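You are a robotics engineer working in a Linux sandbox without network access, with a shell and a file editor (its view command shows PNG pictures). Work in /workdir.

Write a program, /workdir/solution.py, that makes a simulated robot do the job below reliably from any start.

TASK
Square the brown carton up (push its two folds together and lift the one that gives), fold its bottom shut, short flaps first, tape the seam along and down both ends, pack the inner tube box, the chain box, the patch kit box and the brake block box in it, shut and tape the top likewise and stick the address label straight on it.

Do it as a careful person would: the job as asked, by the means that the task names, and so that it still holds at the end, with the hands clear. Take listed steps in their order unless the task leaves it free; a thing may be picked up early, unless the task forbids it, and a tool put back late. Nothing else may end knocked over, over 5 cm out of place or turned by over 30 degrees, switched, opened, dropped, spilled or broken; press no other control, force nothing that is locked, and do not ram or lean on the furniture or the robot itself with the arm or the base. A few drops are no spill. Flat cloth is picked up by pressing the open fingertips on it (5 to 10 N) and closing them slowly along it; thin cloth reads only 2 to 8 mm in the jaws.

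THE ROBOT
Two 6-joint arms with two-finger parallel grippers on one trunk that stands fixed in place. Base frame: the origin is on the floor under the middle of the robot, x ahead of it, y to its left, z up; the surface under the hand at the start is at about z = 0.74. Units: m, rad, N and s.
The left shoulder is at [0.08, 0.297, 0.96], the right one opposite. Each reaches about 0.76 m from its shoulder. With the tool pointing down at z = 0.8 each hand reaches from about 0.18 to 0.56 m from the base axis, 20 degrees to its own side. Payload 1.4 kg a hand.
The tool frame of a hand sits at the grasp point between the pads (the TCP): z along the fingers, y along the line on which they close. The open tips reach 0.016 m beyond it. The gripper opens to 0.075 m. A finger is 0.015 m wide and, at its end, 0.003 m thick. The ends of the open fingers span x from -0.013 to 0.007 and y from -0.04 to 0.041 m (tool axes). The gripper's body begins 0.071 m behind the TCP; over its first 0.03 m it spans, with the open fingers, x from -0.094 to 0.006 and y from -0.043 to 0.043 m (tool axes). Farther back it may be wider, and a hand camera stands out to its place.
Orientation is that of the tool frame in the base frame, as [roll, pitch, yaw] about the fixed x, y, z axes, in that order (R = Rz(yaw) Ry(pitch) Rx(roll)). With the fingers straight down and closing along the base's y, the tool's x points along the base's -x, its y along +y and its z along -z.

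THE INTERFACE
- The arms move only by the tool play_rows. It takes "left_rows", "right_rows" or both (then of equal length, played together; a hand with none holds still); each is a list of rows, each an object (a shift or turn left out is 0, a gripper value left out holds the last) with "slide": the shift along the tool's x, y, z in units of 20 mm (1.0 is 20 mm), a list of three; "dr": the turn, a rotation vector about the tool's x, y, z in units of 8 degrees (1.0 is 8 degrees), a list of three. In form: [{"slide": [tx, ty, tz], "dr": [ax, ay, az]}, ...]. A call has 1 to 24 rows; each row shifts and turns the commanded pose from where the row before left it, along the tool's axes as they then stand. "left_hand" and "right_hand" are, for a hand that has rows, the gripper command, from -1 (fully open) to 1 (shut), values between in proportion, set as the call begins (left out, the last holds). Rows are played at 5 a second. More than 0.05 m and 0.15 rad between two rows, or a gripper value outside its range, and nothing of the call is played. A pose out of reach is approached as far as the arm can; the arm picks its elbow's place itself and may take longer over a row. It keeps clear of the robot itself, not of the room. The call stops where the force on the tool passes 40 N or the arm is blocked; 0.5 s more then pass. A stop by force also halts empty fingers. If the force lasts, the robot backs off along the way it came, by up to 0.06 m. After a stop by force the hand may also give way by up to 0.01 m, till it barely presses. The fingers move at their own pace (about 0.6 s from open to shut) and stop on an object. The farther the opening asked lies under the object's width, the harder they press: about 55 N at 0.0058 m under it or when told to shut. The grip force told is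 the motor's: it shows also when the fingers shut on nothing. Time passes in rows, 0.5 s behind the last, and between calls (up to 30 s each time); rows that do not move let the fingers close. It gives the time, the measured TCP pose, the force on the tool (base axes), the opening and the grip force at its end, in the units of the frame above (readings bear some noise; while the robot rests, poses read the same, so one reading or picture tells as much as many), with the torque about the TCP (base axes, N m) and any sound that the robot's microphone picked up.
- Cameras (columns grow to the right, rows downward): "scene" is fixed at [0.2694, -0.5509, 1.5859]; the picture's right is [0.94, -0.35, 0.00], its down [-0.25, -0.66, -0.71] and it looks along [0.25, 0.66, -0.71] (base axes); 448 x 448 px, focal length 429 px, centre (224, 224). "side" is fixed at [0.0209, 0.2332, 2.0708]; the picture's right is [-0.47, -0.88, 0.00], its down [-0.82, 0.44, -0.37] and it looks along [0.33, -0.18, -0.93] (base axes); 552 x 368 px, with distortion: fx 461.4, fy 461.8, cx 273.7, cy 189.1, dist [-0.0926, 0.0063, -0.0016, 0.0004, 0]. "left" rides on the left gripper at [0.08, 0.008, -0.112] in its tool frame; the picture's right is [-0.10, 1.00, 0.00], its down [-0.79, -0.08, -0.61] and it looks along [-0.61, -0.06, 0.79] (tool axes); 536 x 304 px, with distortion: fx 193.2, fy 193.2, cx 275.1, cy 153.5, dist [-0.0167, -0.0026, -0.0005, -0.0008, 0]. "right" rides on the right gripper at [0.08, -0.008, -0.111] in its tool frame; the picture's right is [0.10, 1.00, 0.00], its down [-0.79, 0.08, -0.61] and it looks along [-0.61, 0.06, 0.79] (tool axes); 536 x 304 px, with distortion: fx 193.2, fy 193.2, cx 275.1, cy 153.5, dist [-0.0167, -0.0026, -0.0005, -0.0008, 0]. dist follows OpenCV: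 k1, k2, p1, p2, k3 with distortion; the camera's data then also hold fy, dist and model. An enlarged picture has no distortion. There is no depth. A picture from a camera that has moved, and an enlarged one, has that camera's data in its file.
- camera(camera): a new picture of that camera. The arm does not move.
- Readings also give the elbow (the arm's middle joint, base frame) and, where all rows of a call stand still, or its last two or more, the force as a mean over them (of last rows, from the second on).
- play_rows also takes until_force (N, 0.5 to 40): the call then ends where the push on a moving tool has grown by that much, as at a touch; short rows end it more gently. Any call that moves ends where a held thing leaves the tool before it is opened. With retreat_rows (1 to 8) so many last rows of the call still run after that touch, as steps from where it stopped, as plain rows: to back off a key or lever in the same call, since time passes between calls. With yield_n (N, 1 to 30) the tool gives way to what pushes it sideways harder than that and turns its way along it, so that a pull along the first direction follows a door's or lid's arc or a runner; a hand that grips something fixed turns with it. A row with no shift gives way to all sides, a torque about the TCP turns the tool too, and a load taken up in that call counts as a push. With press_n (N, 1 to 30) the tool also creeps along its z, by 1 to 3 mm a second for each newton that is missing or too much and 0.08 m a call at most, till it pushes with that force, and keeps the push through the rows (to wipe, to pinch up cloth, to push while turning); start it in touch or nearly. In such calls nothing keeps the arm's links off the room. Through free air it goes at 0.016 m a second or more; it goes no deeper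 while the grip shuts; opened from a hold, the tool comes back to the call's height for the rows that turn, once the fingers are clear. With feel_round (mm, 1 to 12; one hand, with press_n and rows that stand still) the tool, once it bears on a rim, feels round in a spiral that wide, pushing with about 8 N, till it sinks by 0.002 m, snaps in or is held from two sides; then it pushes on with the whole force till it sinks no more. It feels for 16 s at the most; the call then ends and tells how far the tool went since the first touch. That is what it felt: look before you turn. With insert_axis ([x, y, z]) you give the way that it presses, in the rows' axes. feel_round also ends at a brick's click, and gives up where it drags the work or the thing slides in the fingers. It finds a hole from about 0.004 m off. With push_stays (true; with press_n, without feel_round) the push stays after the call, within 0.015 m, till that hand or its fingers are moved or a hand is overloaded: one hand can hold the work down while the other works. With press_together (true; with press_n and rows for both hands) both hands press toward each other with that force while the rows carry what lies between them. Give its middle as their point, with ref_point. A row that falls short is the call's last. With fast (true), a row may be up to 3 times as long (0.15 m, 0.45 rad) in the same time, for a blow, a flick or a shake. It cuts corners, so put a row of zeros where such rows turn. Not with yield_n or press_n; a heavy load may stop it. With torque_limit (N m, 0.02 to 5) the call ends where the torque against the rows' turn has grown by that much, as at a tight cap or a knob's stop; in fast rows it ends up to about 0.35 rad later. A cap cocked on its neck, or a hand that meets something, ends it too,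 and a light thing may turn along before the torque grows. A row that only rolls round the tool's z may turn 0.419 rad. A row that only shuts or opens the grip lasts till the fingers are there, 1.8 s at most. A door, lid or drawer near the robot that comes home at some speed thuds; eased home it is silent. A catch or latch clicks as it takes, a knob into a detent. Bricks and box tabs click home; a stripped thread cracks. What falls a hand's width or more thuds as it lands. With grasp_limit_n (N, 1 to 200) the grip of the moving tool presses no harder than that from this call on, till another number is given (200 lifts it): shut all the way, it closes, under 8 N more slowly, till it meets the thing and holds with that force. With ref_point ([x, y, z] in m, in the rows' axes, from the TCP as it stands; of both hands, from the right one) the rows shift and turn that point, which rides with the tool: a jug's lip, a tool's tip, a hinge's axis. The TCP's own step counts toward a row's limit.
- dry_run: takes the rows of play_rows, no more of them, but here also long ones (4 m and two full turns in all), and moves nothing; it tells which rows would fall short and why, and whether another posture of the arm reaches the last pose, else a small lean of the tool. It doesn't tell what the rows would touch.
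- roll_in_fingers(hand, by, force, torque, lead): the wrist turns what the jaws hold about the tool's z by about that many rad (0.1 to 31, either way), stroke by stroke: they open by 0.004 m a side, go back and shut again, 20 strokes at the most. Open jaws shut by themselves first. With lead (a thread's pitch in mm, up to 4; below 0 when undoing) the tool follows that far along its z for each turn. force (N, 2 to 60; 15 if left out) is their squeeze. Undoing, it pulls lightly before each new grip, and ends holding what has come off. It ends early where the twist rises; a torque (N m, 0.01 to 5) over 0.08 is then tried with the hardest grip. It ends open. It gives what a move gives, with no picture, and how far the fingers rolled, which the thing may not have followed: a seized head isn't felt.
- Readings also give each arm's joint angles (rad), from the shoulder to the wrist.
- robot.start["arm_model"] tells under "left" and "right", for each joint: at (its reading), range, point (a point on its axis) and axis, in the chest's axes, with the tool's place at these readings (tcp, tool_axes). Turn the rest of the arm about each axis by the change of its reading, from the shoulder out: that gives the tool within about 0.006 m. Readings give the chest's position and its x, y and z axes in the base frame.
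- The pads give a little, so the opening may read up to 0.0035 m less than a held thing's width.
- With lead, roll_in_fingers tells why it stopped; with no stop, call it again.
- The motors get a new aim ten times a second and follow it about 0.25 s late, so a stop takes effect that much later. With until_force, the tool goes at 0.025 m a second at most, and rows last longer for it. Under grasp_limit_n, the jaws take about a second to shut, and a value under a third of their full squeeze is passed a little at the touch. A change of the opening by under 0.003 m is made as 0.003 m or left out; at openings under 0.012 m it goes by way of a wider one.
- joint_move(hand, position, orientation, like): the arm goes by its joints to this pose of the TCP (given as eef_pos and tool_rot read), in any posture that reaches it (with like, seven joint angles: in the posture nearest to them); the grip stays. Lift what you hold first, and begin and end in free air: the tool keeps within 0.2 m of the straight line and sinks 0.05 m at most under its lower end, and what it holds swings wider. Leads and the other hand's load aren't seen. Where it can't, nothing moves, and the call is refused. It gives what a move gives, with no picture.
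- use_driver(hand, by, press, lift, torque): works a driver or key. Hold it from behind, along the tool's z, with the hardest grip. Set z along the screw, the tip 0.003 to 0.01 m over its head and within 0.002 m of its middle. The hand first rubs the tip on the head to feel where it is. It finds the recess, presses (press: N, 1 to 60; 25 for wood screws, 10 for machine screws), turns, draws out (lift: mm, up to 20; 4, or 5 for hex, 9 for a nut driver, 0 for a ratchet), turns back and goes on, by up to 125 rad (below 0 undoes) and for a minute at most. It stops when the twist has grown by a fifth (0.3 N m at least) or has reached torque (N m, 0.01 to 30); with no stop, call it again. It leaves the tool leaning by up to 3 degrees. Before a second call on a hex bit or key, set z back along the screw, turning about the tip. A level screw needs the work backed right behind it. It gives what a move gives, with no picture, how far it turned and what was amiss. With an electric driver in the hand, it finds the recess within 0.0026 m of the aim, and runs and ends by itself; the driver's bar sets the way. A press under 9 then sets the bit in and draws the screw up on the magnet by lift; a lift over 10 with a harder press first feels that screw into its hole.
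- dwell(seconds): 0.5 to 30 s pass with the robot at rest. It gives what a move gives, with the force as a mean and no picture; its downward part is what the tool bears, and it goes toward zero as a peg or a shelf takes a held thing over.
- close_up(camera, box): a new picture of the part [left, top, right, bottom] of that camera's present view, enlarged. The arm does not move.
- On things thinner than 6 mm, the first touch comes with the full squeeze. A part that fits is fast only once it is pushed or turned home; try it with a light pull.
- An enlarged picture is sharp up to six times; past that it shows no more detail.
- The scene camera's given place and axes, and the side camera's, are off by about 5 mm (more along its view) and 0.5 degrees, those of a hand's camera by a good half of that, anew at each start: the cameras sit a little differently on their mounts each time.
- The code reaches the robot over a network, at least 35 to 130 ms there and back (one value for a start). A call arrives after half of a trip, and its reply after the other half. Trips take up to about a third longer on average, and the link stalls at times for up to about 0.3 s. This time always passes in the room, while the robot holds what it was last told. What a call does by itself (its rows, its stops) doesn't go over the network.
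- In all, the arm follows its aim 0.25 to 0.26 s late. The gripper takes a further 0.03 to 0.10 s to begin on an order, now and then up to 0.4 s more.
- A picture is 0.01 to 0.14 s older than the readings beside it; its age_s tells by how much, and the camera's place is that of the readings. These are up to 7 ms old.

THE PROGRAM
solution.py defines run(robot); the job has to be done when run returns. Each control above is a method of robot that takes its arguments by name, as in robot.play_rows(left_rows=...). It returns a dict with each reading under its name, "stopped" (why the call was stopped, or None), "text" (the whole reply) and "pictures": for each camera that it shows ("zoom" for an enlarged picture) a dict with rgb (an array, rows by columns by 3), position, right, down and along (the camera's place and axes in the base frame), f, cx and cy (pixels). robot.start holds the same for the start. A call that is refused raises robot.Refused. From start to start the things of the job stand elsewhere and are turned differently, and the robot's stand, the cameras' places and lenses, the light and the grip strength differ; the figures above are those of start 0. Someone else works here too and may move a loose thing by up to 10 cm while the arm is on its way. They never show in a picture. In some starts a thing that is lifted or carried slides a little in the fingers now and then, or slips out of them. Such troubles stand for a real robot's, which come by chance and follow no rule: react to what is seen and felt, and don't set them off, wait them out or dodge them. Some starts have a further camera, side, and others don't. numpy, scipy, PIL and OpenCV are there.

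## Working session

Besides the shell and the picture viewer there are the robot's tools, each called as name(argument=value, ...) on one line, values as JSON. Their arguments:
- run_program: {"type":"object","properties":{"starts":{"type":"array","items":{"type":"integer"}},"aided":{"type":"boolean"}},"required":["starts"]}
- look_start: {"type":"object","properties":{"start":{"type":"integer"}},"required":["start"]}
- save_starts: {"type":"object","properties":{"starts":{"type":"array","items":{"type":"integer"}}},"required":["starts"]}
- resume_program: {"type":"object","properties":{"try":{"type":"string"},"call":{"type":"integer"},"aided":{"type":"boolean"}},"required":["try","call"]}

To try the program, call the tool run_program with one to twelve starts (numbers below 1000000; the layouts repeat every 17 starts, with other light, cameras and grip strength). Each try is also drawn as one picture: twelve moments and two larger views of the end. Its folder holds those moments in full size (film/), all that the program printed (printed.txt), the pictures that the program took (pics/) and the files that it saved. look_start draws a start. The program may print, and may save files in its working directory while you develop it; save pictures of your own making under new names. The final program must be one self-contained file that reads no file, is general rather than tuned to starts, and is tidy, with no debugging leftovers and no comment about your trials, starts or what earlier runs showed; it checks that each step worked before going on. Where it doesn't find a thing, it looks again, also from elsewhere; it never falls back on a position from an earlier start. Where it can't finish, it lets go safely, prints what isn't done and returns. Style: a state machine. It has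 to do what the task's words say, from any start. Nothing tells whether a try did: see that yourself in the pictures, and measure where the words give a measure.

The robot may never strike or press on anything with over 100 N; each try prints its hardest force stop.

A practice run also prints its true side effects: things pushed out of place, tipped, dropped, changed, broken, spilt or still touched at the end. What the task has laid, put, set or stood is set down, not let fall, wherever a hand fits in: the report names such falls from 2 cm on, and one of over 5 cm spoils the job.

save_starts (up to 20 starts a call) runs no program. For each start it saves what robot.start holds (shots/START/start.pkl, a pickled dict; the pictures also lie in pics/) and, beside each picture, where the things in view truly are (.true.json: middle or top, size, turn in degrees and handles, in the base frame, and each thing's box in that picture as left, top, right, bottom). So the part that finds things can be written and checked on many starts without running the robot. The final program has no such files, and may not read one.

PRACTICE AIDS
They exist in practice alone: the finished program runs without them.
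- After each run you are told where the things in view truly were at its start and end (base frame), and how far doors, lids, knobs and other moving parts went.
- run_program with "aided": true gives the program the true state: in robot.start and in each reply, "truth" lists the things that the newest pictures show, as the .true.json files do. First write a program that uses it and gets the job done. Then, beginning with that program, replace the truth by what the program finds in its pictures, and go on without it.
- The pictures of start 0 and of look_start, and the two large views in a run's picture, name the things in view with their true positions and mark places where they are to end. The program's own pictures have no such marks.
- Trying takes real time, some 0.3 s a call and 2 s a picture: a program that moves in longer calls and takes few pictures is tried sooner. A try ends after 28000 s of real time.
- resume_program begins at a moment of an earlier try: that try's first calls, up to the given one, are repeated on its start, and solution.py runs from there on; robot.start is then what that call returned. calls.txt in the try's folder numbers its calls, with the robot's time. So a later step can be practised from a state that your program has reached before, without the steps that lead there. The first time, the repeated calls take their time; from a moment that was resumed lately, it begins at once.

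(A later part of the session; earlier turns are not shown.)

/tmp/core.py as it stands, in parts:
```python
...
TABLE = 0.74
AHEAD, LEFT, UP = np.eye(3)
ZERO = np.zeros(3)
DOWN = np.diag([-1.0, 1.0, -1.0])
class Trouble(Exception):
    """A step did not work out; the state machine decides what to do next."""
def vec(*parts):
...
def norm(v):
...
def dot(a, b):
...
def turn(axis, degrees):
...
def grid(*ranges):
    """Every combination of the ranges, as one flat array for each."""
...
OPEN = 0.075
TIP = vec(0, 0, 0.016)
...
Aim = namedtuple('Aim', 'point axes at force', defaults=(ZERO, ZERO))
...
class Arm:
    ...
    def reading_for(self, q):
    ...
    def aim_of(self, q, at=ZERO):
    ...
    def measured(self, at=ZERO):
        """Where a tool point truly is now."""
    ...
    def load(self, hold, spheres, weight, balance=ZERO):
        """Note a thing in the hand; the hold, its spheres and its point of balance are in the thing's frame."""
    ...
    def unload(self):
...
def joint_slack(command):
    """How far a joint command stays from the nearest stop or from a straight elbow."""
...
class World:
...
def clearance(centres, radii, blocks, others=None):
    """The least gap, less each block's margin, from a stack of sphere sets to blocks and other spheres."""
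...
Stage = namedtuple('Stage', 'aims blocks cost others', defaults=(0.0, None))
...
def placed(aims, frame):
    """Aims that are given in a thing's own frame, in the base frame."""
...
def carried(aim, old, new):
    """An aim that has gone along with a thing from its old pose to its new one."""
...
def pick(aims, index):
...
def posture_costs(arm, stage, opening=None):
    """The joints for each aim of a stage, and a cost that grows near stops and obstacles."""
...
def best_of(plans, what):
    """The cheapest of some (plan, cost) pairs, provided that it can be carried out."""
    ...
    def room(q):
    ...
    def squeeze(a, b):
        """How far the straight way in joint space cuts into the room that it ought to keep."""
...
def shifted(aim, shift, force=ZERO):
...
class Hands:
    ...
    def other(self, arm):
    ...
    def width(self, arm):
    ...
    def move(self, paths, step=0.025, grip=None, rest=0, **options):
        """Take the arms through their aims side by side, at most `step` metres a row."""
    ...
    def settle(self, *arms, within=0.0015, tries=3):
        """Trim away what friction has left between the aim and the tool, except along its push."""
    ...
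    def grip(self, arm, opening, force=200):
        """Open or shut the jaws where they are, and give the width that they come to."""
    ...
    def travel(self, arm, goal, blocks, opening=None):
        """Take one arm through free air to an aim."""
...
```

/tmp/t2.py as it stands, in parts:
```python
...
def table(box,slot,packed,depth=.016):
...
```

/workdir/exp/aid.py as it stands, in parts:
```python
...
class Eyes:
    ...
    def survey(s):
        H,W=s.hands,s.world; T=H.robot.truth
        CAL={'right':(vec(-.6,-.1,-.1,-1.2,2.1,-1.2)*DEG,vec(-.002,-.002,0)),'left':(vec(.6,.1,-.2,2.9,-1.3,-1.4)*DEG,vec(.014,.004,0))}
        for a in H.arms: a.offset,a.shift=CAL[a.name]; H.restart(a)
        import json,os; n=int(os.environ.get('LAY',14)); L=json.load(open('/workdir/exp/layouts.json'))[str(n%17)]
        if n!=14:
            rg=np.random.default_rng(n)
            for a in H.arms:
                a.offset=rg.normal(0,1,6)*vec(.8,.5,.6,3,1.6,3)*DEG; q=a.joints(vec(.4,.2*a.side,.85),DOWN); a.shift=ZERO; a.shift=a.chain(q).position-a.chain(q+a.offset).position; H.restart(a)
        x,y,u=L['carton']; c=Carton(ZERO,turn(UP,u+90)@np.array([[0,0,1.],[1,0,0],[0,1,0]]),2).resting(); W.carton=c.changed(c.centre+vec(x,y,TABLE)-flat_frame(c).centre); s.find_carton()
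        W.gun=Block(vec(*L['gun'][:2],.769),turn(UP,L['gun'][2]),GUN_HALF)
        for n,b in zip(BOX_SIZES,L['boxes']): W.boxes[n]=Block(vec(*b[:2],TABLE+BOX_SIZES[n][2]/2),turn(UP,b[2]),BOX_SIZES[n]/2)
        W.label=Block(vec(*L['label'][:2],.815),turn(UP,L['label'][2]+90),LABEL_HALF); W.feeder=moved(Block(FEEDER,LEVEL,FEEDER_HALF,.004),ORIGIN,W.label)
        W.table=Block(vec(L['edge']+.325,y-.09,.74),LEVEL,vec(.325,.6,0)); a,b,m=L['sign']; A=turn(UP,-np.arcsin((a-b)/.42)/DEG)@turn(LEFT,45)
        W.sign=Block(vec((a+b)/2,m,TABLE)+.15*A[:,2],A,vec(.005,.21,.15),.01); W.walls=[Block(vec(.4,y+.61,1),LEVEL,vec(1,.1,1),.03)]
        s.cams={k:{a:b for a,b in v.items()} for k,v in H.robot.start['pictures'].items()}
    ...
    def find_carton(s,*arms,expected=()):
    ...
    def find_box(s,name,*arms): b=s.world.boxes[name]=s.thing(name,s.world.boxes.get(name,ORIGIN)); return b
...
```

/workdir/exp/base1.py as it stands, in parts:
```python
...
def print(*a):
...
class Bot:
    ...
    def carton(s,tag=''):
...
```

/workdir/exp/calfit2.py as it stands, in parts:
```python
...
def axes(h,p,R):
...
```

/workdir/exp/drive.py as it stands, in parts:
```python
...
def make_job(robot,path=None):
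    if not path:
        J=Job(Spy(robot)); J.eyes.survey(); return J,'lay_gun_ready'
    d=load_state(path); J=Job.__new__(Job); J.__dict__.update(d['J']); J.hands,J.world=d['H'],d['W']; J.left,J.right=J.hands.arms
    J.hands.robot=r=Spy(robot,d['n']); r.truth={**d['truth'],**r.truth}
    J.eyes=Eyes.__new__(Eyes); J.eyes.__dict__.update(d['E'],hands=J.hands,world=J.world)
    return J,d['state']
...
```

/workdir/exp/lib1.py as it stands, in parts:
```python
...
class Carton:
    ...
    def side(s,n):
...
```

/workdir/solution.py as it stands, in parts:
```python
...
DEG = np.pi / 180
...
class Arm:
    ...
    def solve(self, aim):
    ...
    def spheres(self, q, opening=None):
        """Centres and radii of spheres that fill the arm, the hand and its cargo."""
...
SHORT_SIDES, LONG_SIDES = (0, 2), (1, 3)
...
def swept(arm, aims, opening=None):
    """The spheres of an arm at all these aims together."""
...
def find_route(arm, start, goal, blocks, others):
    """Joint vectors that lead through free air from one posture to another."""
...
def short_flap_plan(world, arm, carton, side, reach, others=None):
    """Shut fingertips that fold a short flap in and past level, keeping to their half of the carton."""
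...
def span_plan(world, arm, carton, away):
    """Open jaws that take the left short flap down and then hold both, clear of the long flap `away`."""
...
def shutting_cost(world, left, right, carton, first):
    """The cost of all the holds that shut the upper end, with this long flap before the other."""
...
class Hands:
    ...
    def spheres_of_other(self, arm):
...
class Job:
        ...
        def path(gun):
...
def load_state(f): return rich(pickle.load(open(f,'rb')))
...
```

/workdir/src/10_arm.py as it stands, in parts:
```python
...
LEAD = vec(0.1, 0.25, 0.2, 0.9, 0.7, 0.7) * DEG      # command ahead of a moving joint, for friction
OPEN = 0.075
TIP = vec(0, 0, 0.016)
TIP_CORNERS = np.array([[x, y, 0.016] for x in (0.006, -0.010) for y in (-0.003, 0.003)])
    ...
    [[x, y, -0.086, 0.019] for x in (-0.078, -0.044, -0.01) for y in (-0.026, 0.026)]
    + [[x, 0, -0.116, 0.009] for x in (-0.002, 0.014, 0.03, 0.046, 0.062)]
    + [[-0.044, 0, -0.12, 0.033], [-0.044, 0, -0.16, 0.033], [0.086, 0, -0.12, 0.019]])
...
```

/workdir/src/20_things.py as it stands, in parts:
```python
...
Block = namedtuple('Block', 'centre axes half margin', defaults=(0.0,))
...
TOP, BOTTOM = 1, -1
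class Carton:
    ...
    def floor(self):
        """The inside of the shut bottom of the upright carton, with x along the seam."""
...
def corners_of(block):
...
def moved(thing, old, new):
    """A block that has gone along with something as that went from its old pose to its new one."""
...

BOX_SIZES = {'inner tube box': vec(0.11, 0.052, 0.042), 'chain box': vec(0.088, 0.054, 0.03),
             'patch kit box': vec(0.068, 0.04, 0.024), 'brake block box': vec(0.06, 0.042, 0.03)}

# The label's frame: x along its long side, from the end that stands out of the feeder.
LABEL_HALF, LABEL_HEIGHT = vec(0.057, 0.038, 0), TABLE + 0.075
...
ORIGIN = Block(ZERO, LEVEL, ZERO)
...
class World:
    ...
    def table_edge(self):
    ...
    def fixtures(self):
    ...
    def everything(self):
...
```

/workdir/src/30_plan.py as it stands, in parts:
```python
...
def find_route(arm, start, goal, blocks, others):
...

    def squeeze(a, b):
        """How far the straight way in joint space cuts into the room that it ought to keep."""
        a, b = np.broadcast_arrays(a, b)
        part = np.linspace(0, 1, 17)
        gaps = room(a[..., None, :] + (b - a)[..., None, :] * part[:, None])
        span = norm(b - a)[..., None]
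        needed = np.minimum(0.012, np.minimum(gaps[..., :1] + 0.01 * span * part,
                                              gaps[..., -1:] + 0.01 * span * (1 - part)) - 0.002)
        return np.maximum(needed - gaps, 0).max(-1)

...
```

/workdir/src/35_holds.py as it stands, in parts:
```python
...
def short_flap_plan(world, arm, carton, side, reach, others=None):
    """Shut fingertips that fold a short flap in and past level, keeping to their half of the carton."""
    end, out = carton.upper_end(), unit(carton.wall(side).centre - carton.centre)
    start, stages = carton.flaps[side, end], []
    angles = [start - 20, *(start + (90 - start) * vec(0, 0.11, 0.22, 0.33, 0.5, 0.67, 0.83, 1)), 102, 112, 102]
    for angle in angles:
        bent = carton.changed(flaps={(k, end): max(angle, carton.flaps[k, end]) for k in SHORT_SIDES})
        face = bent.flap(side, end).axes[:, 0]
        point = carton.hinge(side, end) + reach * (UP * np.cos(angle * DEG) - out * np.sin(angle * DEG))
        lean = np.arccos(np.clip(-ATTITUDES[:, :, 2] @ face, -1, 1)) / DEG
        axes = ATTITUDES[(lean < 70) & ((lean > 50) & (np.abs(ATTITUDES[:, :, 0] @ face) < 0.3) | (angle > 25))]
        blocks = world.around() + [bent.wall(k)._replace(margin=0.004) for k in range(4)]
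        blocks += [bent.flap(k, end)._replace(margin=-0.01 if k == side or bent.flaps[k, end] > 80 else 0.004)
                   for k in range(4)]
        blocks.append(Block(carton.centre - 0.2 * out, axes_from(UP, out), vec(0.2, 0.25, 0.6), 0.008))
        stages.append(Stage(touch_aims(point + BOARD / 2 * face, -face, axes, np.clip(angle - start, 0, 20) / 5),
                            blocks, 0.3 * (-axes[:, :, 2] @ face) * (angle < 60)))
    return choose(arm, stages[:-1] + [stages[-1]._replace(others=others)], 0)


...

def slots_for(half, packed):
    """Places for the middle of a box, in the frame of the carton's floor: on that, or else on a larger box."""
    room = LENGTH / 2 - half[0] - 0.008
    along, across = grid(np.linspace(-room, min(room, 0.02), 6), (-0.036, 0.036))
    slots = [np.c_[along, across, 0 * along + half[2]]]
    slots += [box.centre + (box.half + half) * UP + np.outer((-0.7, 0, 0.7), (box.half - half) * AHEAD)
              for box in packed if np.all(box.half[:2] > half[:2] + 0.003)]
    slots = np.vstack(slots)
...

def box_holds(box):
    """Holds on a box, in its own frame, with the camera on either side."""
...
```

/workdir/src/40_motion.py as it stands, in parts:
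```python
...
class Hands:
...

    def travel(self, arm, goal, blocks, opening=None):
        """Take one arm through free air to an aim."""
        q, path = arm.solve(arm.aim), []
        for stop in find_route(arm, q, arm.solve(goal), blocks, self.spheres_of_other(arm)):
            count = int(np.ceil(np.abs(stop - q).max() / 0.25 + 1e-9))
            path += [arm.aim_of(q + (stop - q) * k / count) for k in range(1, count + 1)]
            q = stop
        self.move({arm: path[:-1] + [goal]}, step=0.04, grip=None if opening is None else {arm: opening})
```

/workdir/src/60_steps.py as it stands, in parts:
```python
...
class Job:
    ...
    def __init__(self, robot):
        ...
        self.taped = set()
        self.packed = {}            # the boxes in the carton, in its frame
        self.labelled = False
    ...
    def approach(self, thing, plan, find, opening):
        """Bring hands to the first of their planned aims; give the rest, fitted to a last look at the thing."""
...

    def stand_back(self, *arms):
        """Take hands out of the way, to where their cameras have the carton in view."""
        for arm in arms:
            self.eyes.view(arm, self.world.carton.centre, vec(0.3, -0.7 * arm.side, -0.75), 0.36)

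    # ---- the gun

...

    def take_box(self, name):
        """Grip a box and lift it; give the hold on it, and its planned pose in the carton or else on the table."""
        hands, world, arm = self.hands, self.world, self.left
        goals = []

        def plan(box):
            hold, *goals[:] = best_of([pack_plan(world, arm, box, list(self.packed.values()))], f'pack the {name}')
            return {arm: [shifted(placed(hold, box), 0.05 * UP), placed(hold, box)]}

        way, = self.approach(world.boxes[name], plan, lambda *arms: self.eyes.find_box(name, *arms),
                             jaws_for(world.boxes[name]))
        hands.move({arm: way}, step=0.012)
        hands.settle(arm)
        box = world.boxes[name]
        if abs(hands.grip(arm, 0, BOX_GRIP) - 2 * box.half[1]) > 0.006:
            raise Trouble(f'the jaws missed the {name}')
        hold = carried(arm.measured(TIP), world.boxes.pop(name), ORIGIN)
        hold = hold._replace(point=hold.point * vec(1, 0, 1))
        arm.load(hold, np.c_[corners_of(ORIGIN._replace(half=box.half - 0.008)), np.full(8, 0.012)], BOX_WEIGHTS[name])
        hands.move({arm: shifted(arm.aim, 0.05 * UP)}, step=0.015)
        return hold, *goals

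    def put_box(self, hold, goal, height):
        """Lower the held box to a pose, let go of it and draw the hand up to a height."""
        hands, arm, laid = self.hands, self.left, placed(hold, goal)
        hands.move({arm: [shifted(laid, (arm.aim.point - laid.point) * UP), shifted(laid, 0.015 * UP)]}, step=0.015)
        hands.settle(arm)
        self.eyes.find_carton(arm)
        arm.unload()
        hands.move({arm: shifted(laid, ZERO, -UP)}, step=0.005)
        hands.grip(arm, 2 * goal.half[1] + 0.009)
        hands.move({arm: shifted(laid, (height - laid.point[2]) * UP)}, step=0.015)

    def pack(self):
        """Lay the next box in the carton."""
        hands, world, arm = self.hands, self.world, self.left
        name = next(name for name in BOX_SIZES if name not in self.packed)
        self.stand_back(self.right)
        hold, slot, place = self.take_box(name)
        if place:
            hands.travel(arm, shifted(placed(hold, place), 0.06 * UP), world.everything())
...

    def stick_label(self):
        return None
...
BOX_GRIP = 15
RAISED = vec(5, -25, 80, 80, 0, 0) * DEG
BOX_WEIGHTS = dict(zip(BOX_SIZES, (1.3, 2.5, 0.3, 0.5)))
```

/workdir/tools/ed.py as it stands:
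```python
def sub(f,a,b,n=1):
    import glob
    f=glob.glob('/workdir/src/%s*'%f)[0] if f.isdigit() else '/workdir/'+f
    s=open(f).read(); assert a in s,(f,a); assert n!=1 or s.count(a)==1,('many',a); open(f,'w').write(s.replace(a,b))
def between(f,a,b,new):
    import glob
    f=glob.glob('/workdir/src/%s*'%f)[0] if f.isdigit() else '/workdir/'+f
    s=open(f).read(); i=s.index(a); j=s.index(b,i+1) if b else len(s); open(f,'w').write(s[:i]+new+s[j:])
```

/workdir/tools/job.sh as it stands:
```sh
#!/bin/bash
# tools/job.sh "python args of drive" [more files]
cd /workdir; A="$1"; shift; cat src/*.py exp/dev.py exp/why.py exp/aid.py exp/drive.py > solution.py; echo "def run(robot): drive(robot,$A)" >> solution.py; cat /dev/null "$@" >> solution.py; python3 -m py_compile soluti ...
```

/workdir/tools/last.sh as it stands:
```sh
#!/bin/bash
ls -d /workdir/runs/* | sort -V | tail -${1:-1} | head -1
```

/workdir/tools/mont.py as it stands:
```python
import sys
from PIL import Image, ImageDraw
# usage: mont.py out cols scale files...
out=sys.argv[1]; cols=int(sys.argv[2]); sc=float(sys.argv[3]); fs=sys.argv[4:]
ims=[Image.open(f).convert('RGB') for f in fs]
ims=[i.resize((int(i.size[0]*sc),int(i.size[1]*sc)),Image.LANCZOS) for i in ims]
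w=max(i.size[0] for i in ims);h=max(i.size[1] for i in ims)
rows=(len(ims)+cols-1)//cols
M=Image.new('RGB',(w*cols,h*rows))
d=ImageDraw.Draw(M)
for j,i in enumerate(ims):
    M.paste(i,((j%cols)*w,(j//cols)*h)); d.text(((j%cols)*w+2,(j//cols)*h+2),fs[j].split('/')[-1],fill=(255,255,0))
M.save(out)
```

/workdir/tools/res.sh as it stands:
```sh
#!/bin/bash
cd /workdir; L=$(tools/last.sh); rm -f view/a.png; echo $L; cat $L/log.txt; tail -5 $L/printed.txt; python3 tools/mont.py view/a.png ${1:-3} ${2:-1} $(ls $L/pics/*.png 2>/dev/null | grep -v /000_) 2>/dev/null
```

```bash
cd /workdir; export OMP_NUM_THREADS=1; cd tools; python3 - <<'EOF'
from ed import *
sub('10',"for x in (-0.002, 0.014, 0.03, 0.046, 0.062)]","for x in np.linspace(-0.002, 0.064, 7)]")
between('35',"def slots_for(",None,'''def box_holds(half):
    """Holds on a box, in its own frame, with the camera on either side."""
    lean, along, about = grid(np.arange(-40, 41, 4), np.linspace(-1, 1, 5) * (half[0] / 3 + 0.002), (0, 180))
    return Aim(np.outer(along, AHEAD) + (half[2] - 0.017) * UP, turn(UP, about) @ turn(LEFT, lean) @ DOWN, TIP)


def jaws_for(box):
    return min(OPEN, 2 * box.half[1] + 0.024)


def hold_costs(arm, box, blocks):
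    """The cost of each hold on a box that lies on the table."""
    holds = box_holds(box.half)
    return 40 * np.abs(holds.point[:, 0]) + np.max([posture_costs(
        arm, Stage(shifted(placed(holds, box), above * UP), blocks), jaws_for(box))[1] for above in (0, 0.05)], 0)


def way_in(arm, laid, floor):
    """Aims that bring a held box from over the standing flaps down to where it is laid."""
    def at_height(height):
        return shifted(laid, (TABLE + height - laid.point[..., 2:]) * UP)

    return [shifted(at_height(0.225), 0.05 * arm.side * floor.axes[:, 0]), at_height(0.15), shifted(laid, 0.015 * UP), laid]


def slot_costs(world, arm, carton, name):
    """For each hold on a box, the cost of laying it in its place in the carton."""
    holds, names = box_holds(SLOTS[name].half), list(SLOTS)
    about = turn(UP, 180 * (holds.axes[:, 0, 0] * arm.side < 0))
    laid = placed(Aim(SLOTS[name].centre + dot(about, holds.point[:, None]), about @ holds.axes, TIP), carton.floor())
    blocks = world.fixtures() + carton.blocks() + [moved(SLOTS[k], ORIGIN, carton.floor()) for k in names[:names.index(name)]]
    return 2 * np.max([posture_costs(arm, Stage(aims, blocks), 2 * SLOTS[name].half[1] + 0.008)[1]
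                       for aims in way_in(arm, laid, carton.floor())], 0)


def pack_plan(world, arms, name):
    """The arm and the hold to take a box with; and a better place on the table, if it cannot go straight in.

    Between the standing flaps a hand fits only when it leans, so each hand packs the far half of the carton.
    """
    box, packer = world.boxes[name], arms[int(SLOTS[name].centre[0] > 0)]
    blocks = [block for block in world.everything() if block.centre is not box.centre]
    inside, here = slot_costs(world, packer, world.carton, name), {arm: hold_costs(arm, box, blocks) for arm in arms}
    options = [(packer, None, here[packer] + inside)]
    for x, y, course in zip(*grid(np.arange(0.24, 0.5, 0.04), np.arange(0.08, 0.34, 0.04), range(0, 180, 30))):
        pose = box._replace(centre=vec(x, y, box.centre[2]), axes=turn(UP, course))
        if options[0][2].min() > 10 and x > world.table_edge() + 0.06 and clearance(corners_of(pose), 0, blocks[1:]) > 0.02:
            after = 6 + np.min(hold_costs(packer, pose, blocks) + inside)
            options += [(arm, way_round, after + here[arm] + hold_costs(arm, way_round, blocks))
                        for arm in arms if after + here[arm].min() < min(option[2].min() for option in options)
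                        for way_round in (pose, pose._replace(axes=turn(UP, course + 180)))]
    arm, place, costs = min(options, key=lambda option: option[2].min())
    return (arm, pick(box_holds(box.half), costs.argmin()), place), costs.min()


''')
between('20',"BOX_SIZES =","# The label's frame",'''# The boxes, as they are to lie in the frame of the carton's floor: two stacks of two.
SLOTS = {'inner tube box': Block(vec(-0.048, 0, 0.021), np.eye(3), vec(0.055, 0.026, 0.021)),
         'chain box': Block(vec(0.059, 0, 0.015), np.eye(3), vec(0.044, 0.027, 0.015)),
         'patch kit box': Block(vec(-0.06, 0, 0.054), np.eye(3), vec(0.034, 0.02, 0.012)),
         'brake block box': Block(vec(0.059, 0, 0.045), np.eye(3), vec(0.03, 0.021, 0.015))}

''')
between('60',"    def take_box(self","    def stick_label",'''    def take_box(self, name):
        """Grip a box and lift it; give the arm, its hold, and the place on the table that it goes to, if any."""
        hands, world = self.hands, self.world
        arm = place = None

        def plan(box):
            nonlocal arm, place
            arm, hold, place = best_of([pack_plan(world, hands.arms, name)], f'pack the {name}')
            self.stand_back(hands.other(arm))
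            return {arm: [shifted(placed(hold, box), 0.05 * UP), placed(hold, box)]}

        way, = self.approach(world.boxes[name], plan, lambda *arms: self.eyes.find_box(name, *arms),
                             jaws_for(world.boxes[name]))
        hands.move({arm: way}, step=0.012)
        hands.settle(arm)
        box = world.boxes[name]
        if abs(hands.grip(arm, 0, BOX_GRIP) - 2 * box.half[1]) > 0.006:
            raise Trouble(f'the jaws missed the {name}')
        hold = carried(arm.measured(TIP), world.boxes.pop(name), ORIGIN)
        hold = hold._replace(point=hold.point * vec(1, 0, 1))
        arm.load(hold, np.c_[corners_of(ORIGIN._replace(half=box.half - 0.008)), np.full(8, 0.012)], BOX_WEIGHTS[name])
        hands.move({arm: shifted(arm.aim, 0.05 * UP)}, step=0.015)
        self.eyes.find_carton()
        return arm, hold, place

    def put_box(self, arm, way):
        """Take the held box along a way, let go of it, and come back the same way."""
        hands = self.hands
        hands.move({arm: way[:-1]}, step=0.015)
        hands.settle(arm)
        self.eyes.find_carton()
        arm.unload()
        hands.move({arm: shifted(way[-1], ZERO, -UP)}, step=0.005)
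        hands.grip(arm, hands.width(arm) + 0.011)
        hands.move({arm: way[-2::-1]}, step=0.015)

    def pack(self):
        """Lay the next box in the carton, or else where the hand that packs it can get at it."""
        hands, world = self.hands, self.world
        name = next(name for name in SLOTS if name not in self.packed)
        arm, hold, place = self.take_box(name)

        def into(carton):
            slot = SLOTS[name]._replace(axes=turn(UP, 180 * (hold.axes[0, 0] * arm.side < 0)))
            return way_in(arm, placed(placed(hold, slot), carton.floor()), carton.floor())

        if place:
            way = [shifted(placed(hold, place), above * UP) for above in (0.06, 0.015, 0)]
            hands.travel(arm, way[0], world.everything())
            self.put_box(arm, way)
            world.boxes[name] = place
            return self.pack
        way, = self.approach(world.carton, lambda carton: {arm: into(carton)}, self.eyes.find_carton, None)
        self.put_box(arm, way)
        self.packed.append(name)
        self.eyes.find_box(name, arm)
        self.eyes.find_carton(arm)
        del world.boxes[name]
        return self.pack if len(self.packed) < len(SLOTS) else self.fold_short_flaps

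''')
sub('60',"self.packed = {}            # the boxes in the carton, in its frame","self.packed = []")
sub('60',"zip(BOX_SIZES,","zip(SLOTS,")
sub('exp/aid.py',"zip(BOX_SIZES,L['boxes']): W.boxes[n]=Block(vec(*b[:2],TABLE+BOX_SIZES[n][2]/2),turn(UP,b[2]),BOX_SIZES[n]/2)","zip(SLOTS,L['boxes']): W.boxes[n]=Block(vec(*b[:2],TABLE+SLOTS[n].half[2]),turn(UP,b[2]),SLOTS[n].half)")
between('60',"    def stand_back","    # ---- the gun",'''    def stand_back(self, *arms):
        """Take hands up and out of the way."""
        for arm in arms:
            self.hands.travel(arm, arm.aim_of(RAISED * vec(arm.side, 1, 1, 1, 1, 1)), self.world.everything())

''')
EOF
cd ..; tools/job.sh "'/workdir/runs/079_start14/state145.pkl'"; sed -i 's/J.left,J.right=J.hands.arms/J.left,J.right=J.hands.arms; J.packed=list(J.packed)/' exp/drive.py;  tools/job.sh "'/workdir/runs/079_start14/state145.pkl'"; python3 tools/mock.py runs/079_start14/state145.pkl
```

```text
=== #145 pack t=362 cpu=0 [ 0.397 -0.101  0.792] yaw 86/0 z [ 0. -0.  1.] th 88 B0=90 B1=90 B2=90 B3=90
=== #164 pack t=362 cpu=1 [ 0.397 -0.101  0.792] yaw 86/0 z [ 0. -0.  1.] th 88 B0=90 B1=90 B2=90 B3=90
=== #184 pack t=362 cpu=1 [ 0.397 -0.101  0.792] yaw 86/0 z [ 0. -0.  1.] th 88 B0=90 B1=90 B2=90 B3=90
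=== #207 pack t=362 cpu=2 [ 0.397 -0.101  0.792] yaw 86/0 z [ 0. -0.  1.] th 88 B0=90 B1=90 B2=90 B3=90
=== #229 pack t=362 cpu=2 [ 0.397 -0.101  0.792] yaw 86/0 z [ 0. -0.  1.] th 88 B0=90 B1=90 B2=90 B3=90
=== #249 pack t=362 cpu=4 [ 0.397 -0.101  0.792] yaw 86/0 z [ 0. -0.  1.] th 88 B0=90 B1=90 B2=90 B3=90
=== #271 fold_short_flaps t=362 cpu=5 [ 0.397 -0.101  0.792] yaw 86/0 z [ 0. -0.  1.] th 88 B0=90 B1=90 B2=90 B3=90
=== #286 fold_long_flaps t=362 cpu=6 [ 0.397 -0.101  0.792] yaw 86/0 z [ 0. -0.  1.] th 88 T0=95 B0=90 B1=90 T2=95 B2=90 B3=90
=== #318 tape t=362 cpu=7 [ 0.397 -0.101  0.792] yaw 86/0 z [ 0. -0.  1.] th 88 T0=90 B0=90 T1=90 B1=90 T2=90 B2=90 T3=90 B3=90
=== #360 return_gun t=362 cpu=9 [ 0.397 -0.101  0.792] yaw 86/0 z [ 0. -0.  1.] th 88 T0=90 B0=90 T1=90 B1=90 T2=90 B2=90 T3=90 B3=90
=== #375 stick_label t=362 cpu=10 [ 0.397 -0.101  0.792] yaw 86/0 z [ 0. -0.  1.] th 88 T0=90 B0=90 T1=90 B1=90 T2=90 B2=90 T3=90 B3=90
=== end #375
mock ok: 230 calls 1487 rows ~458 s, cpu 9.2
```

```bash
cd /workdir; export OMP_NUM_THREADS=1; cd tools; python3 - <<'EOF'
from ed import *
sub('35',"    angles = [start - 20, *(start + (90 - start) * vec(0, 0.11, 0.22, 0.33, 0.5, 0.67, 0.83, 1)), 102, 112, 102]",
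"    angles = [start - 20, *(start + (90 - start) * vec(0, 0.11, 0.22, 0.33, 0.5, 0.67, 0.83, 1))]\n    angles += [102, 112 if end == BOTTOM else 105, 102]")
EOF
cd ..; tools/job.sh "'/workdir/runs/079_start14/state145.pkl'"
```

```text
(no output)
```

resume_program(try="079_start14", call=145, aided=true)

```text
start 14: the program ran to its end; ended at 627 s after 131 calls; force stops 0; side effects: spares carton left top is still touched; spares carton right top is still touched; picture: runs/081_start14/film.png
truly, at the start (base frame, m): brown carton middle [0.4, -0.04, 0.742], turned -90.0 degrees; inner tube box middle [0.32, 0.155, 0.761], turned 2.0 degrees; brown carton inside top [0.355, -0.04, 0.823], turned -90.0 degrees; chain box middle [0.298, 0.248, 0.755], turned 59.0 degrees; patch kit box middle [0.45, 0.15, 0.752], turned -93.0 degrees; brake block box middle [0.423, 0.265, 0.755], turned -76.0 degrees; address label middle [0.575, 0.19, 0.815], turned -90.0 degrees; brown carton left bottom flap middle [0.313, -0.01, 0.748], turned to 0.0 degrees (shut 90.0, open 0.0); brown carton front bottom flap middle [0.309, -0.04, 0.742], turned to 0.0 degrees (shut 90.0, open 0.0); brown carton back bottom flap middle [0.309, -0.2, 0.751], turned to 0.0 degrees (shut 90.0, open 0.0); brown carton left wall middle [0.4, -0.01, 0.748], turned to 2.0 degrees (shut 90.0, open 0.0); brown carton right bottom flap middle [0.312, -0.23, 0.745], turned to -0.0 degrees (shut 90.0, open 0.0); brown carton back wall middle [0.4, -0.2, 0.751], turned to 178.0 degrees (shut 90.0, open 0.0); brown carton right wall middle [0.4, -0.23, 0.745], turned to 2.0 degrees (shut 90.0, open 0.0); brown carton left top flap middle [0.487, -0.01, 0.748], turned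 to 0.0 degrees (shut 90.0, open 0.0); brown carton front top flap middle [0.491, -0.04, 0.742], turned to 0.0 degrees (shut 90.0, open 0.0)
truly, at the end (base frame, m): brown carton middle [0.49, -0.218, 0.792], turned -101.0 degrees; inner tube box middle [0.397, -0.248, 0.768], turned 78.0 degrees; brown carton inside top [0.41, -0.202, 0.748], turned -101.0 degrees; chain box middle [0.415, -0.15, 0.762], turned 78.0 degrees; patch kit box middle [0.399, -0.26, 0.801], turned -101.0 degrees; brake block box middle [0.419, -0.15, 0.792], turned 78.0 degrees; address label middle [0.575, 0.19, 0.815], turned -90.0 degrees; brown carton left top flap middle [0.424, -0.134, 0.835], turned to 96.3 degrees (shut 90.0, open 0.0); brown carton back top flap middle [0.329, -0.191, 0.884], turned to 1.2 degrees (shut 90.0, open 0.0); brown carton back wall middle [0.328, -0.19, 0.792], turned to 91.8 degrees (shut 90.0, open 0.0); brown carton right top flap middle [0.386, -0.323, 0.879], turned to -12.8 degrees (shut 90.0, open 0.0); brown carton left wall middle [0.431, -0.095, 0.792], turned to 88.2 degrees (shut 90.0, open 0.0); brown carton front top flap middle [0.491, -0.218, 0.884], turned to -1.5 degrees (shut 90.0, open 0.0); brown carton left bottom flap middle [0.424, -0.135, 0.745], turned to 89.7 degrees (shut 90.0, open 0.0); brown carton back bottom flap middle [0.368, -0.198, 0.742], turned to 90.0 degrees (shut 90.0, open 0.0); brown carton front bottom flap middle [0.45, -0.21, 0.742], turned to 90.0 degrees (shut 90.0, open 0.0)
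truly, parts that move: brown carton left bottom flap turns from 90 (shut) to 0 (open) degrees: 0 at the start, 0 to 90 on the way, 89.7 at the end; brown carton front bottom flap turns from 90 (shut) to 0 (open) degrees: 0 at the start, 0 to 90.3 on the way, 90 at the end; brown carton back bottom flap turns from 90 (shut) to 0 (open) degrees: 0 at the start, 0 to 90.2 on the way, 90 at the end; brown carton left wall turns from 90 (shut) to 0 (open) degrees: 2 at the start, 2 to 88.2 on the way, 88.2 at the end; brown carton right bottom flap turns from 90 (shut) to 0 (open) degrees: -0 at the start, -0 to 90 on the way, 89.7 at the end; brown carton back wall turns from 90 (shut) to 0 (open) degrees: 178 at the start, 91.8 to 178 on the way, 91.8 at the end; brown carton right wall turns from 90 (shut) to 0 (open) degrees: 2 at the start, 2 to 88.2 on the way, 88.2 at the end; brown carton left top flap turns from 90 (shut) to 0 (open) degrees: 0 at the start, 0 to 96.4 on the way, 96.3 at the end
```

```bash
cd /workdir; tools/res.sh 3 0.8 | sed 's/ B0=90 B1=90 B2=90 B3=90//; s/z \[[-0. ]*1.\]//; s/B.=90 //g'
```

```text
/workdir/runs/081_start14
=== #145 pack t=362 cpu=0 
#150 inner tube box [0.32, 0.155, 0.761] 2.0 0 exp [0.32  0.155 0.761] 2
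#156 take_box [ 0.397 -0.101  0.792] yaw 86/0  th 88 off 0
       l [0.32  0.153 0.816] err [ 0 -2  1] dq [ 0.3 -0.1 -0.3  1.7 -0.5  0.1] F [0.8 0.4 3.6] w 0.0514
#161 put_box [ 0.397 -0.101  0.792] yaw 86/0  th 88 off 0
       l [0.324 0.118 0.782] err [ 3 -3  1] dq [ 0.5 -0.  -0.1 -0.4 -1.1  0.4] F [1.  1.9 4.9] w 0.0514
=== #164 pack t=393 cpu=1 
#169 inner tube box [0.32, 0.122, 0.761] 60.0 0 exp [0.32  0.12  0.761] 60
#173 take_box [ 0.397 -0.101  0.792] yaw 86/0  th 88 off 0
       l [0.31  0.102 0.815] err [ 0 -2  0] dq [ 0.5 -0.5 -0.1  1.1 -0.8 -0. ] F [0.8 3.  7.6] w 0.0514
#177 approach [ 0.397 -0.101  0.792] yaw 86/0  th 88 off 0
       l [ 0.394 -0.116  0.961] err [-2  4 -4] dq [ 0.2 -0.6  0.4  0.3  0.2  0.8] F [0.2 1.4 1. ] w 0.0514
#178 put_box [ 0.397 -0.101  0.792] yaw 86/0  th 88 off 0
       l [ 0.393 -0.17   0.788] err [1 0 2] dq [-0.   0.1  0.5 -1.5  0.  -0.3] F [ 0.5 -1.8 -3.4] w 0.0514
#181 inner tube box [0.391, -0.145, 0.768] 86.0 0 exp [0. 0. 0.] 0
#181 pack [ 0.397 -0.101  0.792] yaw 86/0  th 88 off 0
=== #181 pack t=430 cpu=2 
#186 chain box [0.298, 0.248, 0.755] 59.0 0 exp [0.298 0.248 0.755] 59
#190 take_box [ 0.397 -0.101  0.792] yaw 86/-0  th 88 off 0
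       r [0.303 0.258 0.804] err [1 3 1] dq [-0.  -0.3 -1.3  0.5 -0.5  0.2] F [-0.8 -2.4  2.5] w 0.0536
#194 approach [ 0.397 -0.101  0.792] yaw 86/0  th 88 off 0
       r [ 0.4   -0.079  0.965] err [2 1 0] dq [-0.   0.1 -0.1 -1.5  0.1  0.8] F [ 0.7  0.8 -2.7] w 0.0536
#195 put_box [ 0.397 -0.101  0.792] yaw 86/0  th 88 off 0
       r [ 0.401 -0.03   0.778] err [0 0 1] dq [ 0.1  0.3 -0.3 -1.7  0.2  0.1] F [ 1.   1.9 -4.2] w 0.0536
#198 chain box [0.396, -0.047, 0.762] 86.0 0 exp [0. 0. 0.] 0
#198 pack [ 0.397 -0.101  0.792] yaw 86/0  th 88 off 0
=== #198 pack t=470 cpu=3 
#203 patch kit box [0.45, 0.15, 0.752] -93.0 0 exp [0.45  0.15  0.752] -93
#207 take_box [ 0.397 -0.101  0.792] yaw 86/0  th 88 off 0
       l [0.449 0.141 0.798] err [-1 -2  1] dq [ 0.4 -0.  -0.5  1.3 -0.5  0.2] F [-0.7  2.2  4.8] w 0.0392
#211 approach [ 0.397 -0.101  0.792] yaw 86/0  th 88 off 0
       l [ 0.397 -0.119  0.963] err [ 1 -1 -2] dq [ 0.2 -0.9  1.1 -0.5  0.5 -0.3] F [0.4 1.3 1.6] w 0.0392
#212 put_box [ 0.397 -0.101  0.792] yaw 86/0  th 88 off 0
       l [ 0.393 -0.17   0.812] err [ 0 -1  1] dq [ 0.1 -0.1  1.1 -1.6 -0.1 -0. ] F [ 0.5 -1.2 -1.8] w 0.0392
#215 patch kit box [0.394, -0.158, 0.801] -93.0 0 exp [0. 0. 0.] 0
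#215 pack [ 0.397 -0.101  0.792] yaw 86/0  th 88 off 0
=== #215 pack t=508 cpu=3 
#220 brake block box [0.447, 0.17, 0.755] -76.0 0 exp [0.423 0.265 0.755] -76
#225 brake block box [0.447, 0.17, 0.755] -76.0 0 exp [0.447 0.17  0.755] -76
#231 take_box [ 0.397 -0.101  0.792] yaw 86/0  th 88 off 0
       l [0.449 0.171 0.805] err [2 1 2] dq [ 0.2  0.  -0.5  1.2  0.1  0.1] F [-0.6  0.7  1.7] w 0.0416
#237 put_box [ 0.397 -0.101  0.792] yaw 86/0  th 88 off 0
       l [0.322 0.12  0.769] err [2 0 0] dq [ 0.7 -0.5  0.8 -1.5  0.4 -0. ] F [ 1.2  0.6 -2.7] w 0.0416
=== #240 pack t=549 cpu=7 
#245 brake block box [0.32, 0.119, 0.755] 61.0 0 exp [0.32  0.12  0.755] 60
#248 take_box [ 0.397 -0.101  0.792] yaw 86/0  th 88 off 0
       r [0.321 0.121 0.806] err [1 2 3] dq [ 0.  -0.  -0.1  0.5 -0.   0.1] F [-0.3 -0.5  0.2] w 0.0416
#252 approach [ 0.397 -0.101  0.792] yaw 86/0  th 88 off 0
       r [ 0.398 -0.092  0.964] err [ 1 -1 -1] dq [-0.1  0.1 -0.1  0.5 -0.4 -0.3] F [-0.  -0.7 -0.3] w 0.0416
#256 put_box [ 0.397 -0.101  0.792] yaw 86/0  th 88 off 0
       r [ 0.4   -0.041  0.806] err [-1  0  0] dq [ 0.   0.3 -0.2  0.2 -0.8 -0. ] F [ 0.5  0.2 -2.8] w 0.0416
#259 brake block box [0.399, -0.046, 0.792] 86.0 0 exp [0. 0. 0.] 0
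#259 pack [ 0.397 -0.101  0.792] yaw 86/0  th 88 off 0
=== #259 fold_short_flaps t=589 cpu=8 
#264 approach [ 0.396 -0.103  0.792] yaw 86/0  th 88 T2=-28 off 3
   #267 None ['the right wrist leant on something, up to 5 N']
   #268 None ['the right wrist leant on something, up to 5 N']
#268 fold_short_flaps [ 0.397 -0.168  0.792] yaw 83/0  th 88 T0=60 T2=-20 T3=-2 off 70
       l [ 0.396 -0.04   0.896] err [ -7 -20   2] dq [ 0.3 -0.   0.4  0.5  1.1 -0.1] F [ 1.6  0.6 -1.6] w 0.0000
       r [ 0.389 -0.168  0.825] err [-3 -5 -5] dq [-0.1  0.5  0.3 -0.6 -0.8  0.1] F [ 0.3  0.6 -1.9] w 0.0000
   #269 None ['the right wrist leant on something, up to 8 N']
   #270 None ['the right wrist leant on something, up to 7 N']
   #271 None ['the right wrist leant on something, up to 7 N']
   #272 None ['the right wrist leant on something, up to 6 N']
   #273 None ['the right wrist leant on something, up to 25 N']
   #274 None ['the right wrist leant on something, up to 25 N']
#274 fold_short_flaps [ 0.409 -0.204  0.792] yaw 79/0  th 88 T0=95 T2=-13 off 46
       l [ 0.399 -0.173  0.836] err [ 7 -6  1] dq [-0.   0.   2.6  1.5 -4.   0.2] F [-1.2 -1.3 -7.4] w 0.0749
TROUBLE
a short flap sprang up
#274
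['fold_short_flaps:1279']
pinch_plan right 97 of 5: 0:[ 0.32 -0.1   0.88] sph4/49 -16mm; 2:arm* sph2/49 -6mm; 3:[ 0.39 -0.21  0.79] sph6/49 -10mm; 3:[ 0.39 -0.17  0.84] sph6/49 -7mm; 3:arm* sph11/49 -11mm; 4:[ 0.39 -0.21  0.79] sph6/49 -10mm
pinch_plan left 58 of 8: 5:[ 0.44 -0.1   0.86] sph6/49 -3mm
l [ 0.399 -0.173  0.836] err [ 7 -6  1] dq [-0.   0.   2.6  1.5 -4.   0.2] F [-1.2 -1.3 -7.4] w 0.0749
r [ 0.397 -0.229  0.894] err [ 10 -16 -16] dq [ 0.2 -0.7  0.3  3.9  6.1  1.2] F [-2.   3.2  6.3] w 0.0000
#274 drive [ 0.409 -0.204  0.792] yaw 79/0  th 88 T0=95 T2=-13 off 0
       l [ 0.399 -0.173  0.836] err [ 7 -6  1] dq [-0.   0.   2.6  1.5 -4.   0.2] F [-1.2 -1.3 -7.4] w 0.0749
=== end #276
```

```bash
cd /workdir; export OMP_NUM_THREADS=1; cat > /tmp/t3.py <<'EOF'
import sys; sys.path.insert(0,'/workdir')
from solution import *
d=load_state('/workdir/runs/081_start14/state259.pkl'); W=d['W']; H=d['H']; L,R=H.arms; C=W.carton
first=min(LONG_SIDES, key=lambda first: shutting_cost(W, L, R, C, first)); print(first)
sp=swept(L, span_plan(W, L, C, first)[0][-1:], OPEN)
way,c=short_flap_plan(W,R,C,2,.052,sp); print(c)
for a in way: print(a.point,a.axes[:,2].round(2),a.axes[:,0].round(2),(R.solve(a)/DEG).round())
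q0=R.solve(R.aim); rt=find_route(R,q0,R.solve(way[0]),W.everything(),H.spheres_of_other(R)); print(q0/DEG,np.array(rt)/DEG)
for q1 in rt:
    Q=q0+(q1-q0)*np.linspace(0,1,41)[:,None]; print((clearance(*R.spheres(Q),C.blocks())*1e3).round()); q0=q1
EOF
python3 /tmp/t3.py
```

```text
3
6.106101430443153
[ 0.388 -0.232  0.888] [ 0.25  0.43 -0.87] [-0.97  0.06 -0.25] [ -3.  13. 112.  41.  26.   1.]
[ 0.39  -0.214  0.891] [ 0.25  0.43 -0.87] [-0.97  0.06 -0.25] [  1.  12. 111.  40.  26.   4.]
[ 0.39  -0.205  0.891] [ 0.25  0.43 -0.87] [-0.97  0.06 -0.25] [  2.  12. 112.  39.  25.   6.]
[ 0.391 -0.197  0.889] [ 0.43  0.25 -0.87] [-0.88 -0.11 -0.47] [ 12.   3. 122.  27.   9.   4.]
[ 0.391 -0.188  0.885] [ 0.43  0.25 -0.87] [-0.9   0.22 -0.38] [ 10.   3. 123.  25.  10.  23.]
[ 0.392 -0.177  0.877] [ 0.43  0.25 -0.87] [-0.9   0.22 -0.38] [ 12.   5. 124.  23.   9.  25.]
[ 0.393 -0.168  0.867] [ 0.43  0.25 -0.87] [-0.9   0.22 -0.38] [ 14.   6. 125.  20.   8.  26.]
[ 0.393 -0.163  0.855] [ 0.43  0.25 -0.87] [-0.81  0.53 -0.25] [ 13.   7. 128.  16.   8.  45.]
[ 0.393 -0.161  0.841] [ 0.25  0.43 -0.87] [-0.78  0.62  0.09] [  8.  16. 124.  21.  23.  52.]
[ 0.393 -0.161  0.83 ] [ 0.25  0.43 -0.87] [-0.78  0.62  0.09] [  8.  17. 125.  19.  23.  52.]
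[ 0.393 -0.162  0.828] [ 0.25  0.43 -0.87] [-0.78  0.62  0.09] [  8.  17. 125.  18.  23.  52.]
[ 0.393 -0.161  0.83 ] [ 0.07  0.7  -0.71] [-0.83  0.43  0.35] [ -0.  31. 114.  30.  45.  37.]
[ 24.125  16.636  87.038  60.038  28.603 -58.536] [[ -2.506  12.791 111.562  40.722  26.329   1.004]]
[70. 68. 66. 63. 61. 59. 57. 55. 53. 52. 50. 49. 48. 46. 41. 36. 31. 26. 21. 16. 12.  7.  3.  1. -1.  1.  4.  2.  4.  7. 11. 15. 14. 11.  8.  5.  2. -1. -4. -5. -3.]
```

View /workdir/view/a.png

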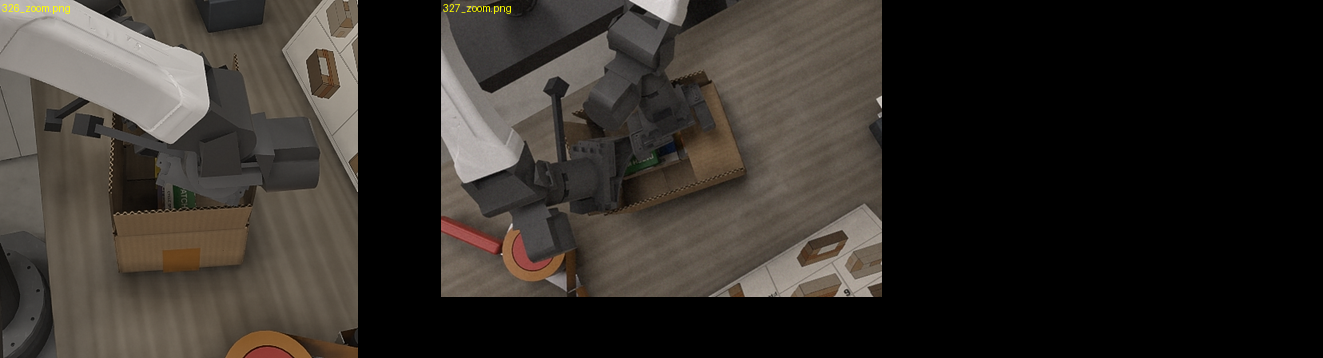

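```bash
cd /workdir; export OMP_NUM_THREADS=1; cd tools; python3 - <<'EOF'
from ed import *
between('30',"    def squeeze(a, b):",None,'''    def free(a, b, count=13):
        """Whether the straight way in joint space keeps its distance; less will do near an end that has less."""
        a, b = np.broadcast_arrays(a, b)
        part = np.linspace(0, 1, count)
        gaps = room(a[..., None, :] + (b - a)[..., None, :] * part[:, None])
        span = norm((b - a) * LEVERS)[..., None]
        needed = [np.maximum(gap + 0.06 * away, np.minimum(gap + 0.3 * away, 0.004)) - 0.002
                  for gap, away in ((gaps[..., :1], span * part), (gaps[..., -1:], span * (1 - part)))]
        return np.all(gaps >= np.minimum(0.012, np.minimum(*needed)), -1)

    def routes():
        yield [goal]
        random = np.random.default_rng(0)
        for spread in (0.03, 0.07, 0.14, 0.22):
            stops = start + (goal - start) * random.beta(0.6, 0.6, (500, 1)) + random.normal(0, spread, (500, 6)) / LEVERS
            stops = stops[joint_slack(arm.reading_for(stops)) > 0.1]
            stops = stops[(room(stops) > 0.02) & (stops[:, 1:4].sum(1) > 0.3)][:150]
            stops = stops[np.argsort(norm((stops - start) * LEVERS) + norm((stops - goal) * LEVERS))]
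            from_start, to_goal = free(start, stops), free(stops, goal)
            yield from ([stop, goal] for stop in stops[from_start & to_goal])
            for first in stops[from_start][:12]:
                yield from ([first, second, goal] for second in stops[to_goal][:25][free(first, stops[to_goal][:25])][:3])

    for route in routes():
        if all(free(a, b, 3 + int(norm((b - a) * LEVERS) / 0.003)) for a, b in zip([start] + route, route)):
            return route
    raise Trouble(f'the {arm.name} arm has no free way')


''')
sub('10',"OPEN = 0.075\n","LEVERS = vec(0.4, 0.4, 0.4, 0.2, 0.2, 0.1)           # about how far each joint moves the hand, m / rad\nOPEN = 0.075\n")
between('40',"    def travel(",None,'''    def travel(self, arm, goal, blocks, opening=None):
        """Take one arm through free air to an aim; the jaws narrow before it sets out, or widen when it is there."""
        if opening is not None and opening < arm.opening:
            self.grip(arm, opening)
        q, path = arm.solve(arm.aim), []
        for stop in find_route(arm, q, arm.solve(goal), blocks, self.spheres_of_other(arm)):
            count = int(np.ceil(np.abs(stop - q).max() / 0.17 + 1e-9))
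            path += [arm.aim_of(q + (stop - q) * k / count) for k in range(1, count + 1)]
            q = stop
        self.move({arm: path[:-1] + [goal]}, step=0.04)
        if opening is not None and opening > arm.opening:
            self.grip(arm, opening)


''')
EOF
cd ..; tools/job.sh "'/workdir/runs/081_start14/state259.pkl'"; python3 tools/mock.py runs/081_start14/state259.pkl
```

```text
=== #259 fold_short_flaps t=589 cpu=0 [ 0.397 -0.101  0.792] yaw 86/0 z [ 0. -0.  1.] th 88 B0=90 B1=90 B2=90 B3=90
=== #277 fold_long_flaps t=589 cpu=2 [ 0.397 -0.101  0.792] yaw 86/0 z [ 0. -0.  1.] th 88 T0=95 B0=90 B1=90 T2=95 B2=90 B3=90
=== #312 tape t=589 cpu=2 [ 0.397 -0.101  0.792] yaw 86/0 z [ 0. -0.  1.] th 88 T0=90 B0=90 T1=90 B1=90 T2=90 B2=90 T3=90 B3=90
=== #356 return_gun t=589 cpu=5 [ 0.397 -0.101  0.792] yaw 86/0 z [ 0. -0.  1.] th 88 T0=90 B0=90 T1=90 B1=90 T2=90 B2=90 T3=90 B3=90
=== #372 stick_label t=589 cpu=5 [ 0.397 -0.101  0.792] yaw 86/0 z [ 0. -0.  1.] th 88 T0=90 B0=90 T1=90 B1=90 T2=90 B2=90 T3=90 B3=90
=== end #372
mock ok: 113 calls 864 rows ~252 s, cpu 5.1
```

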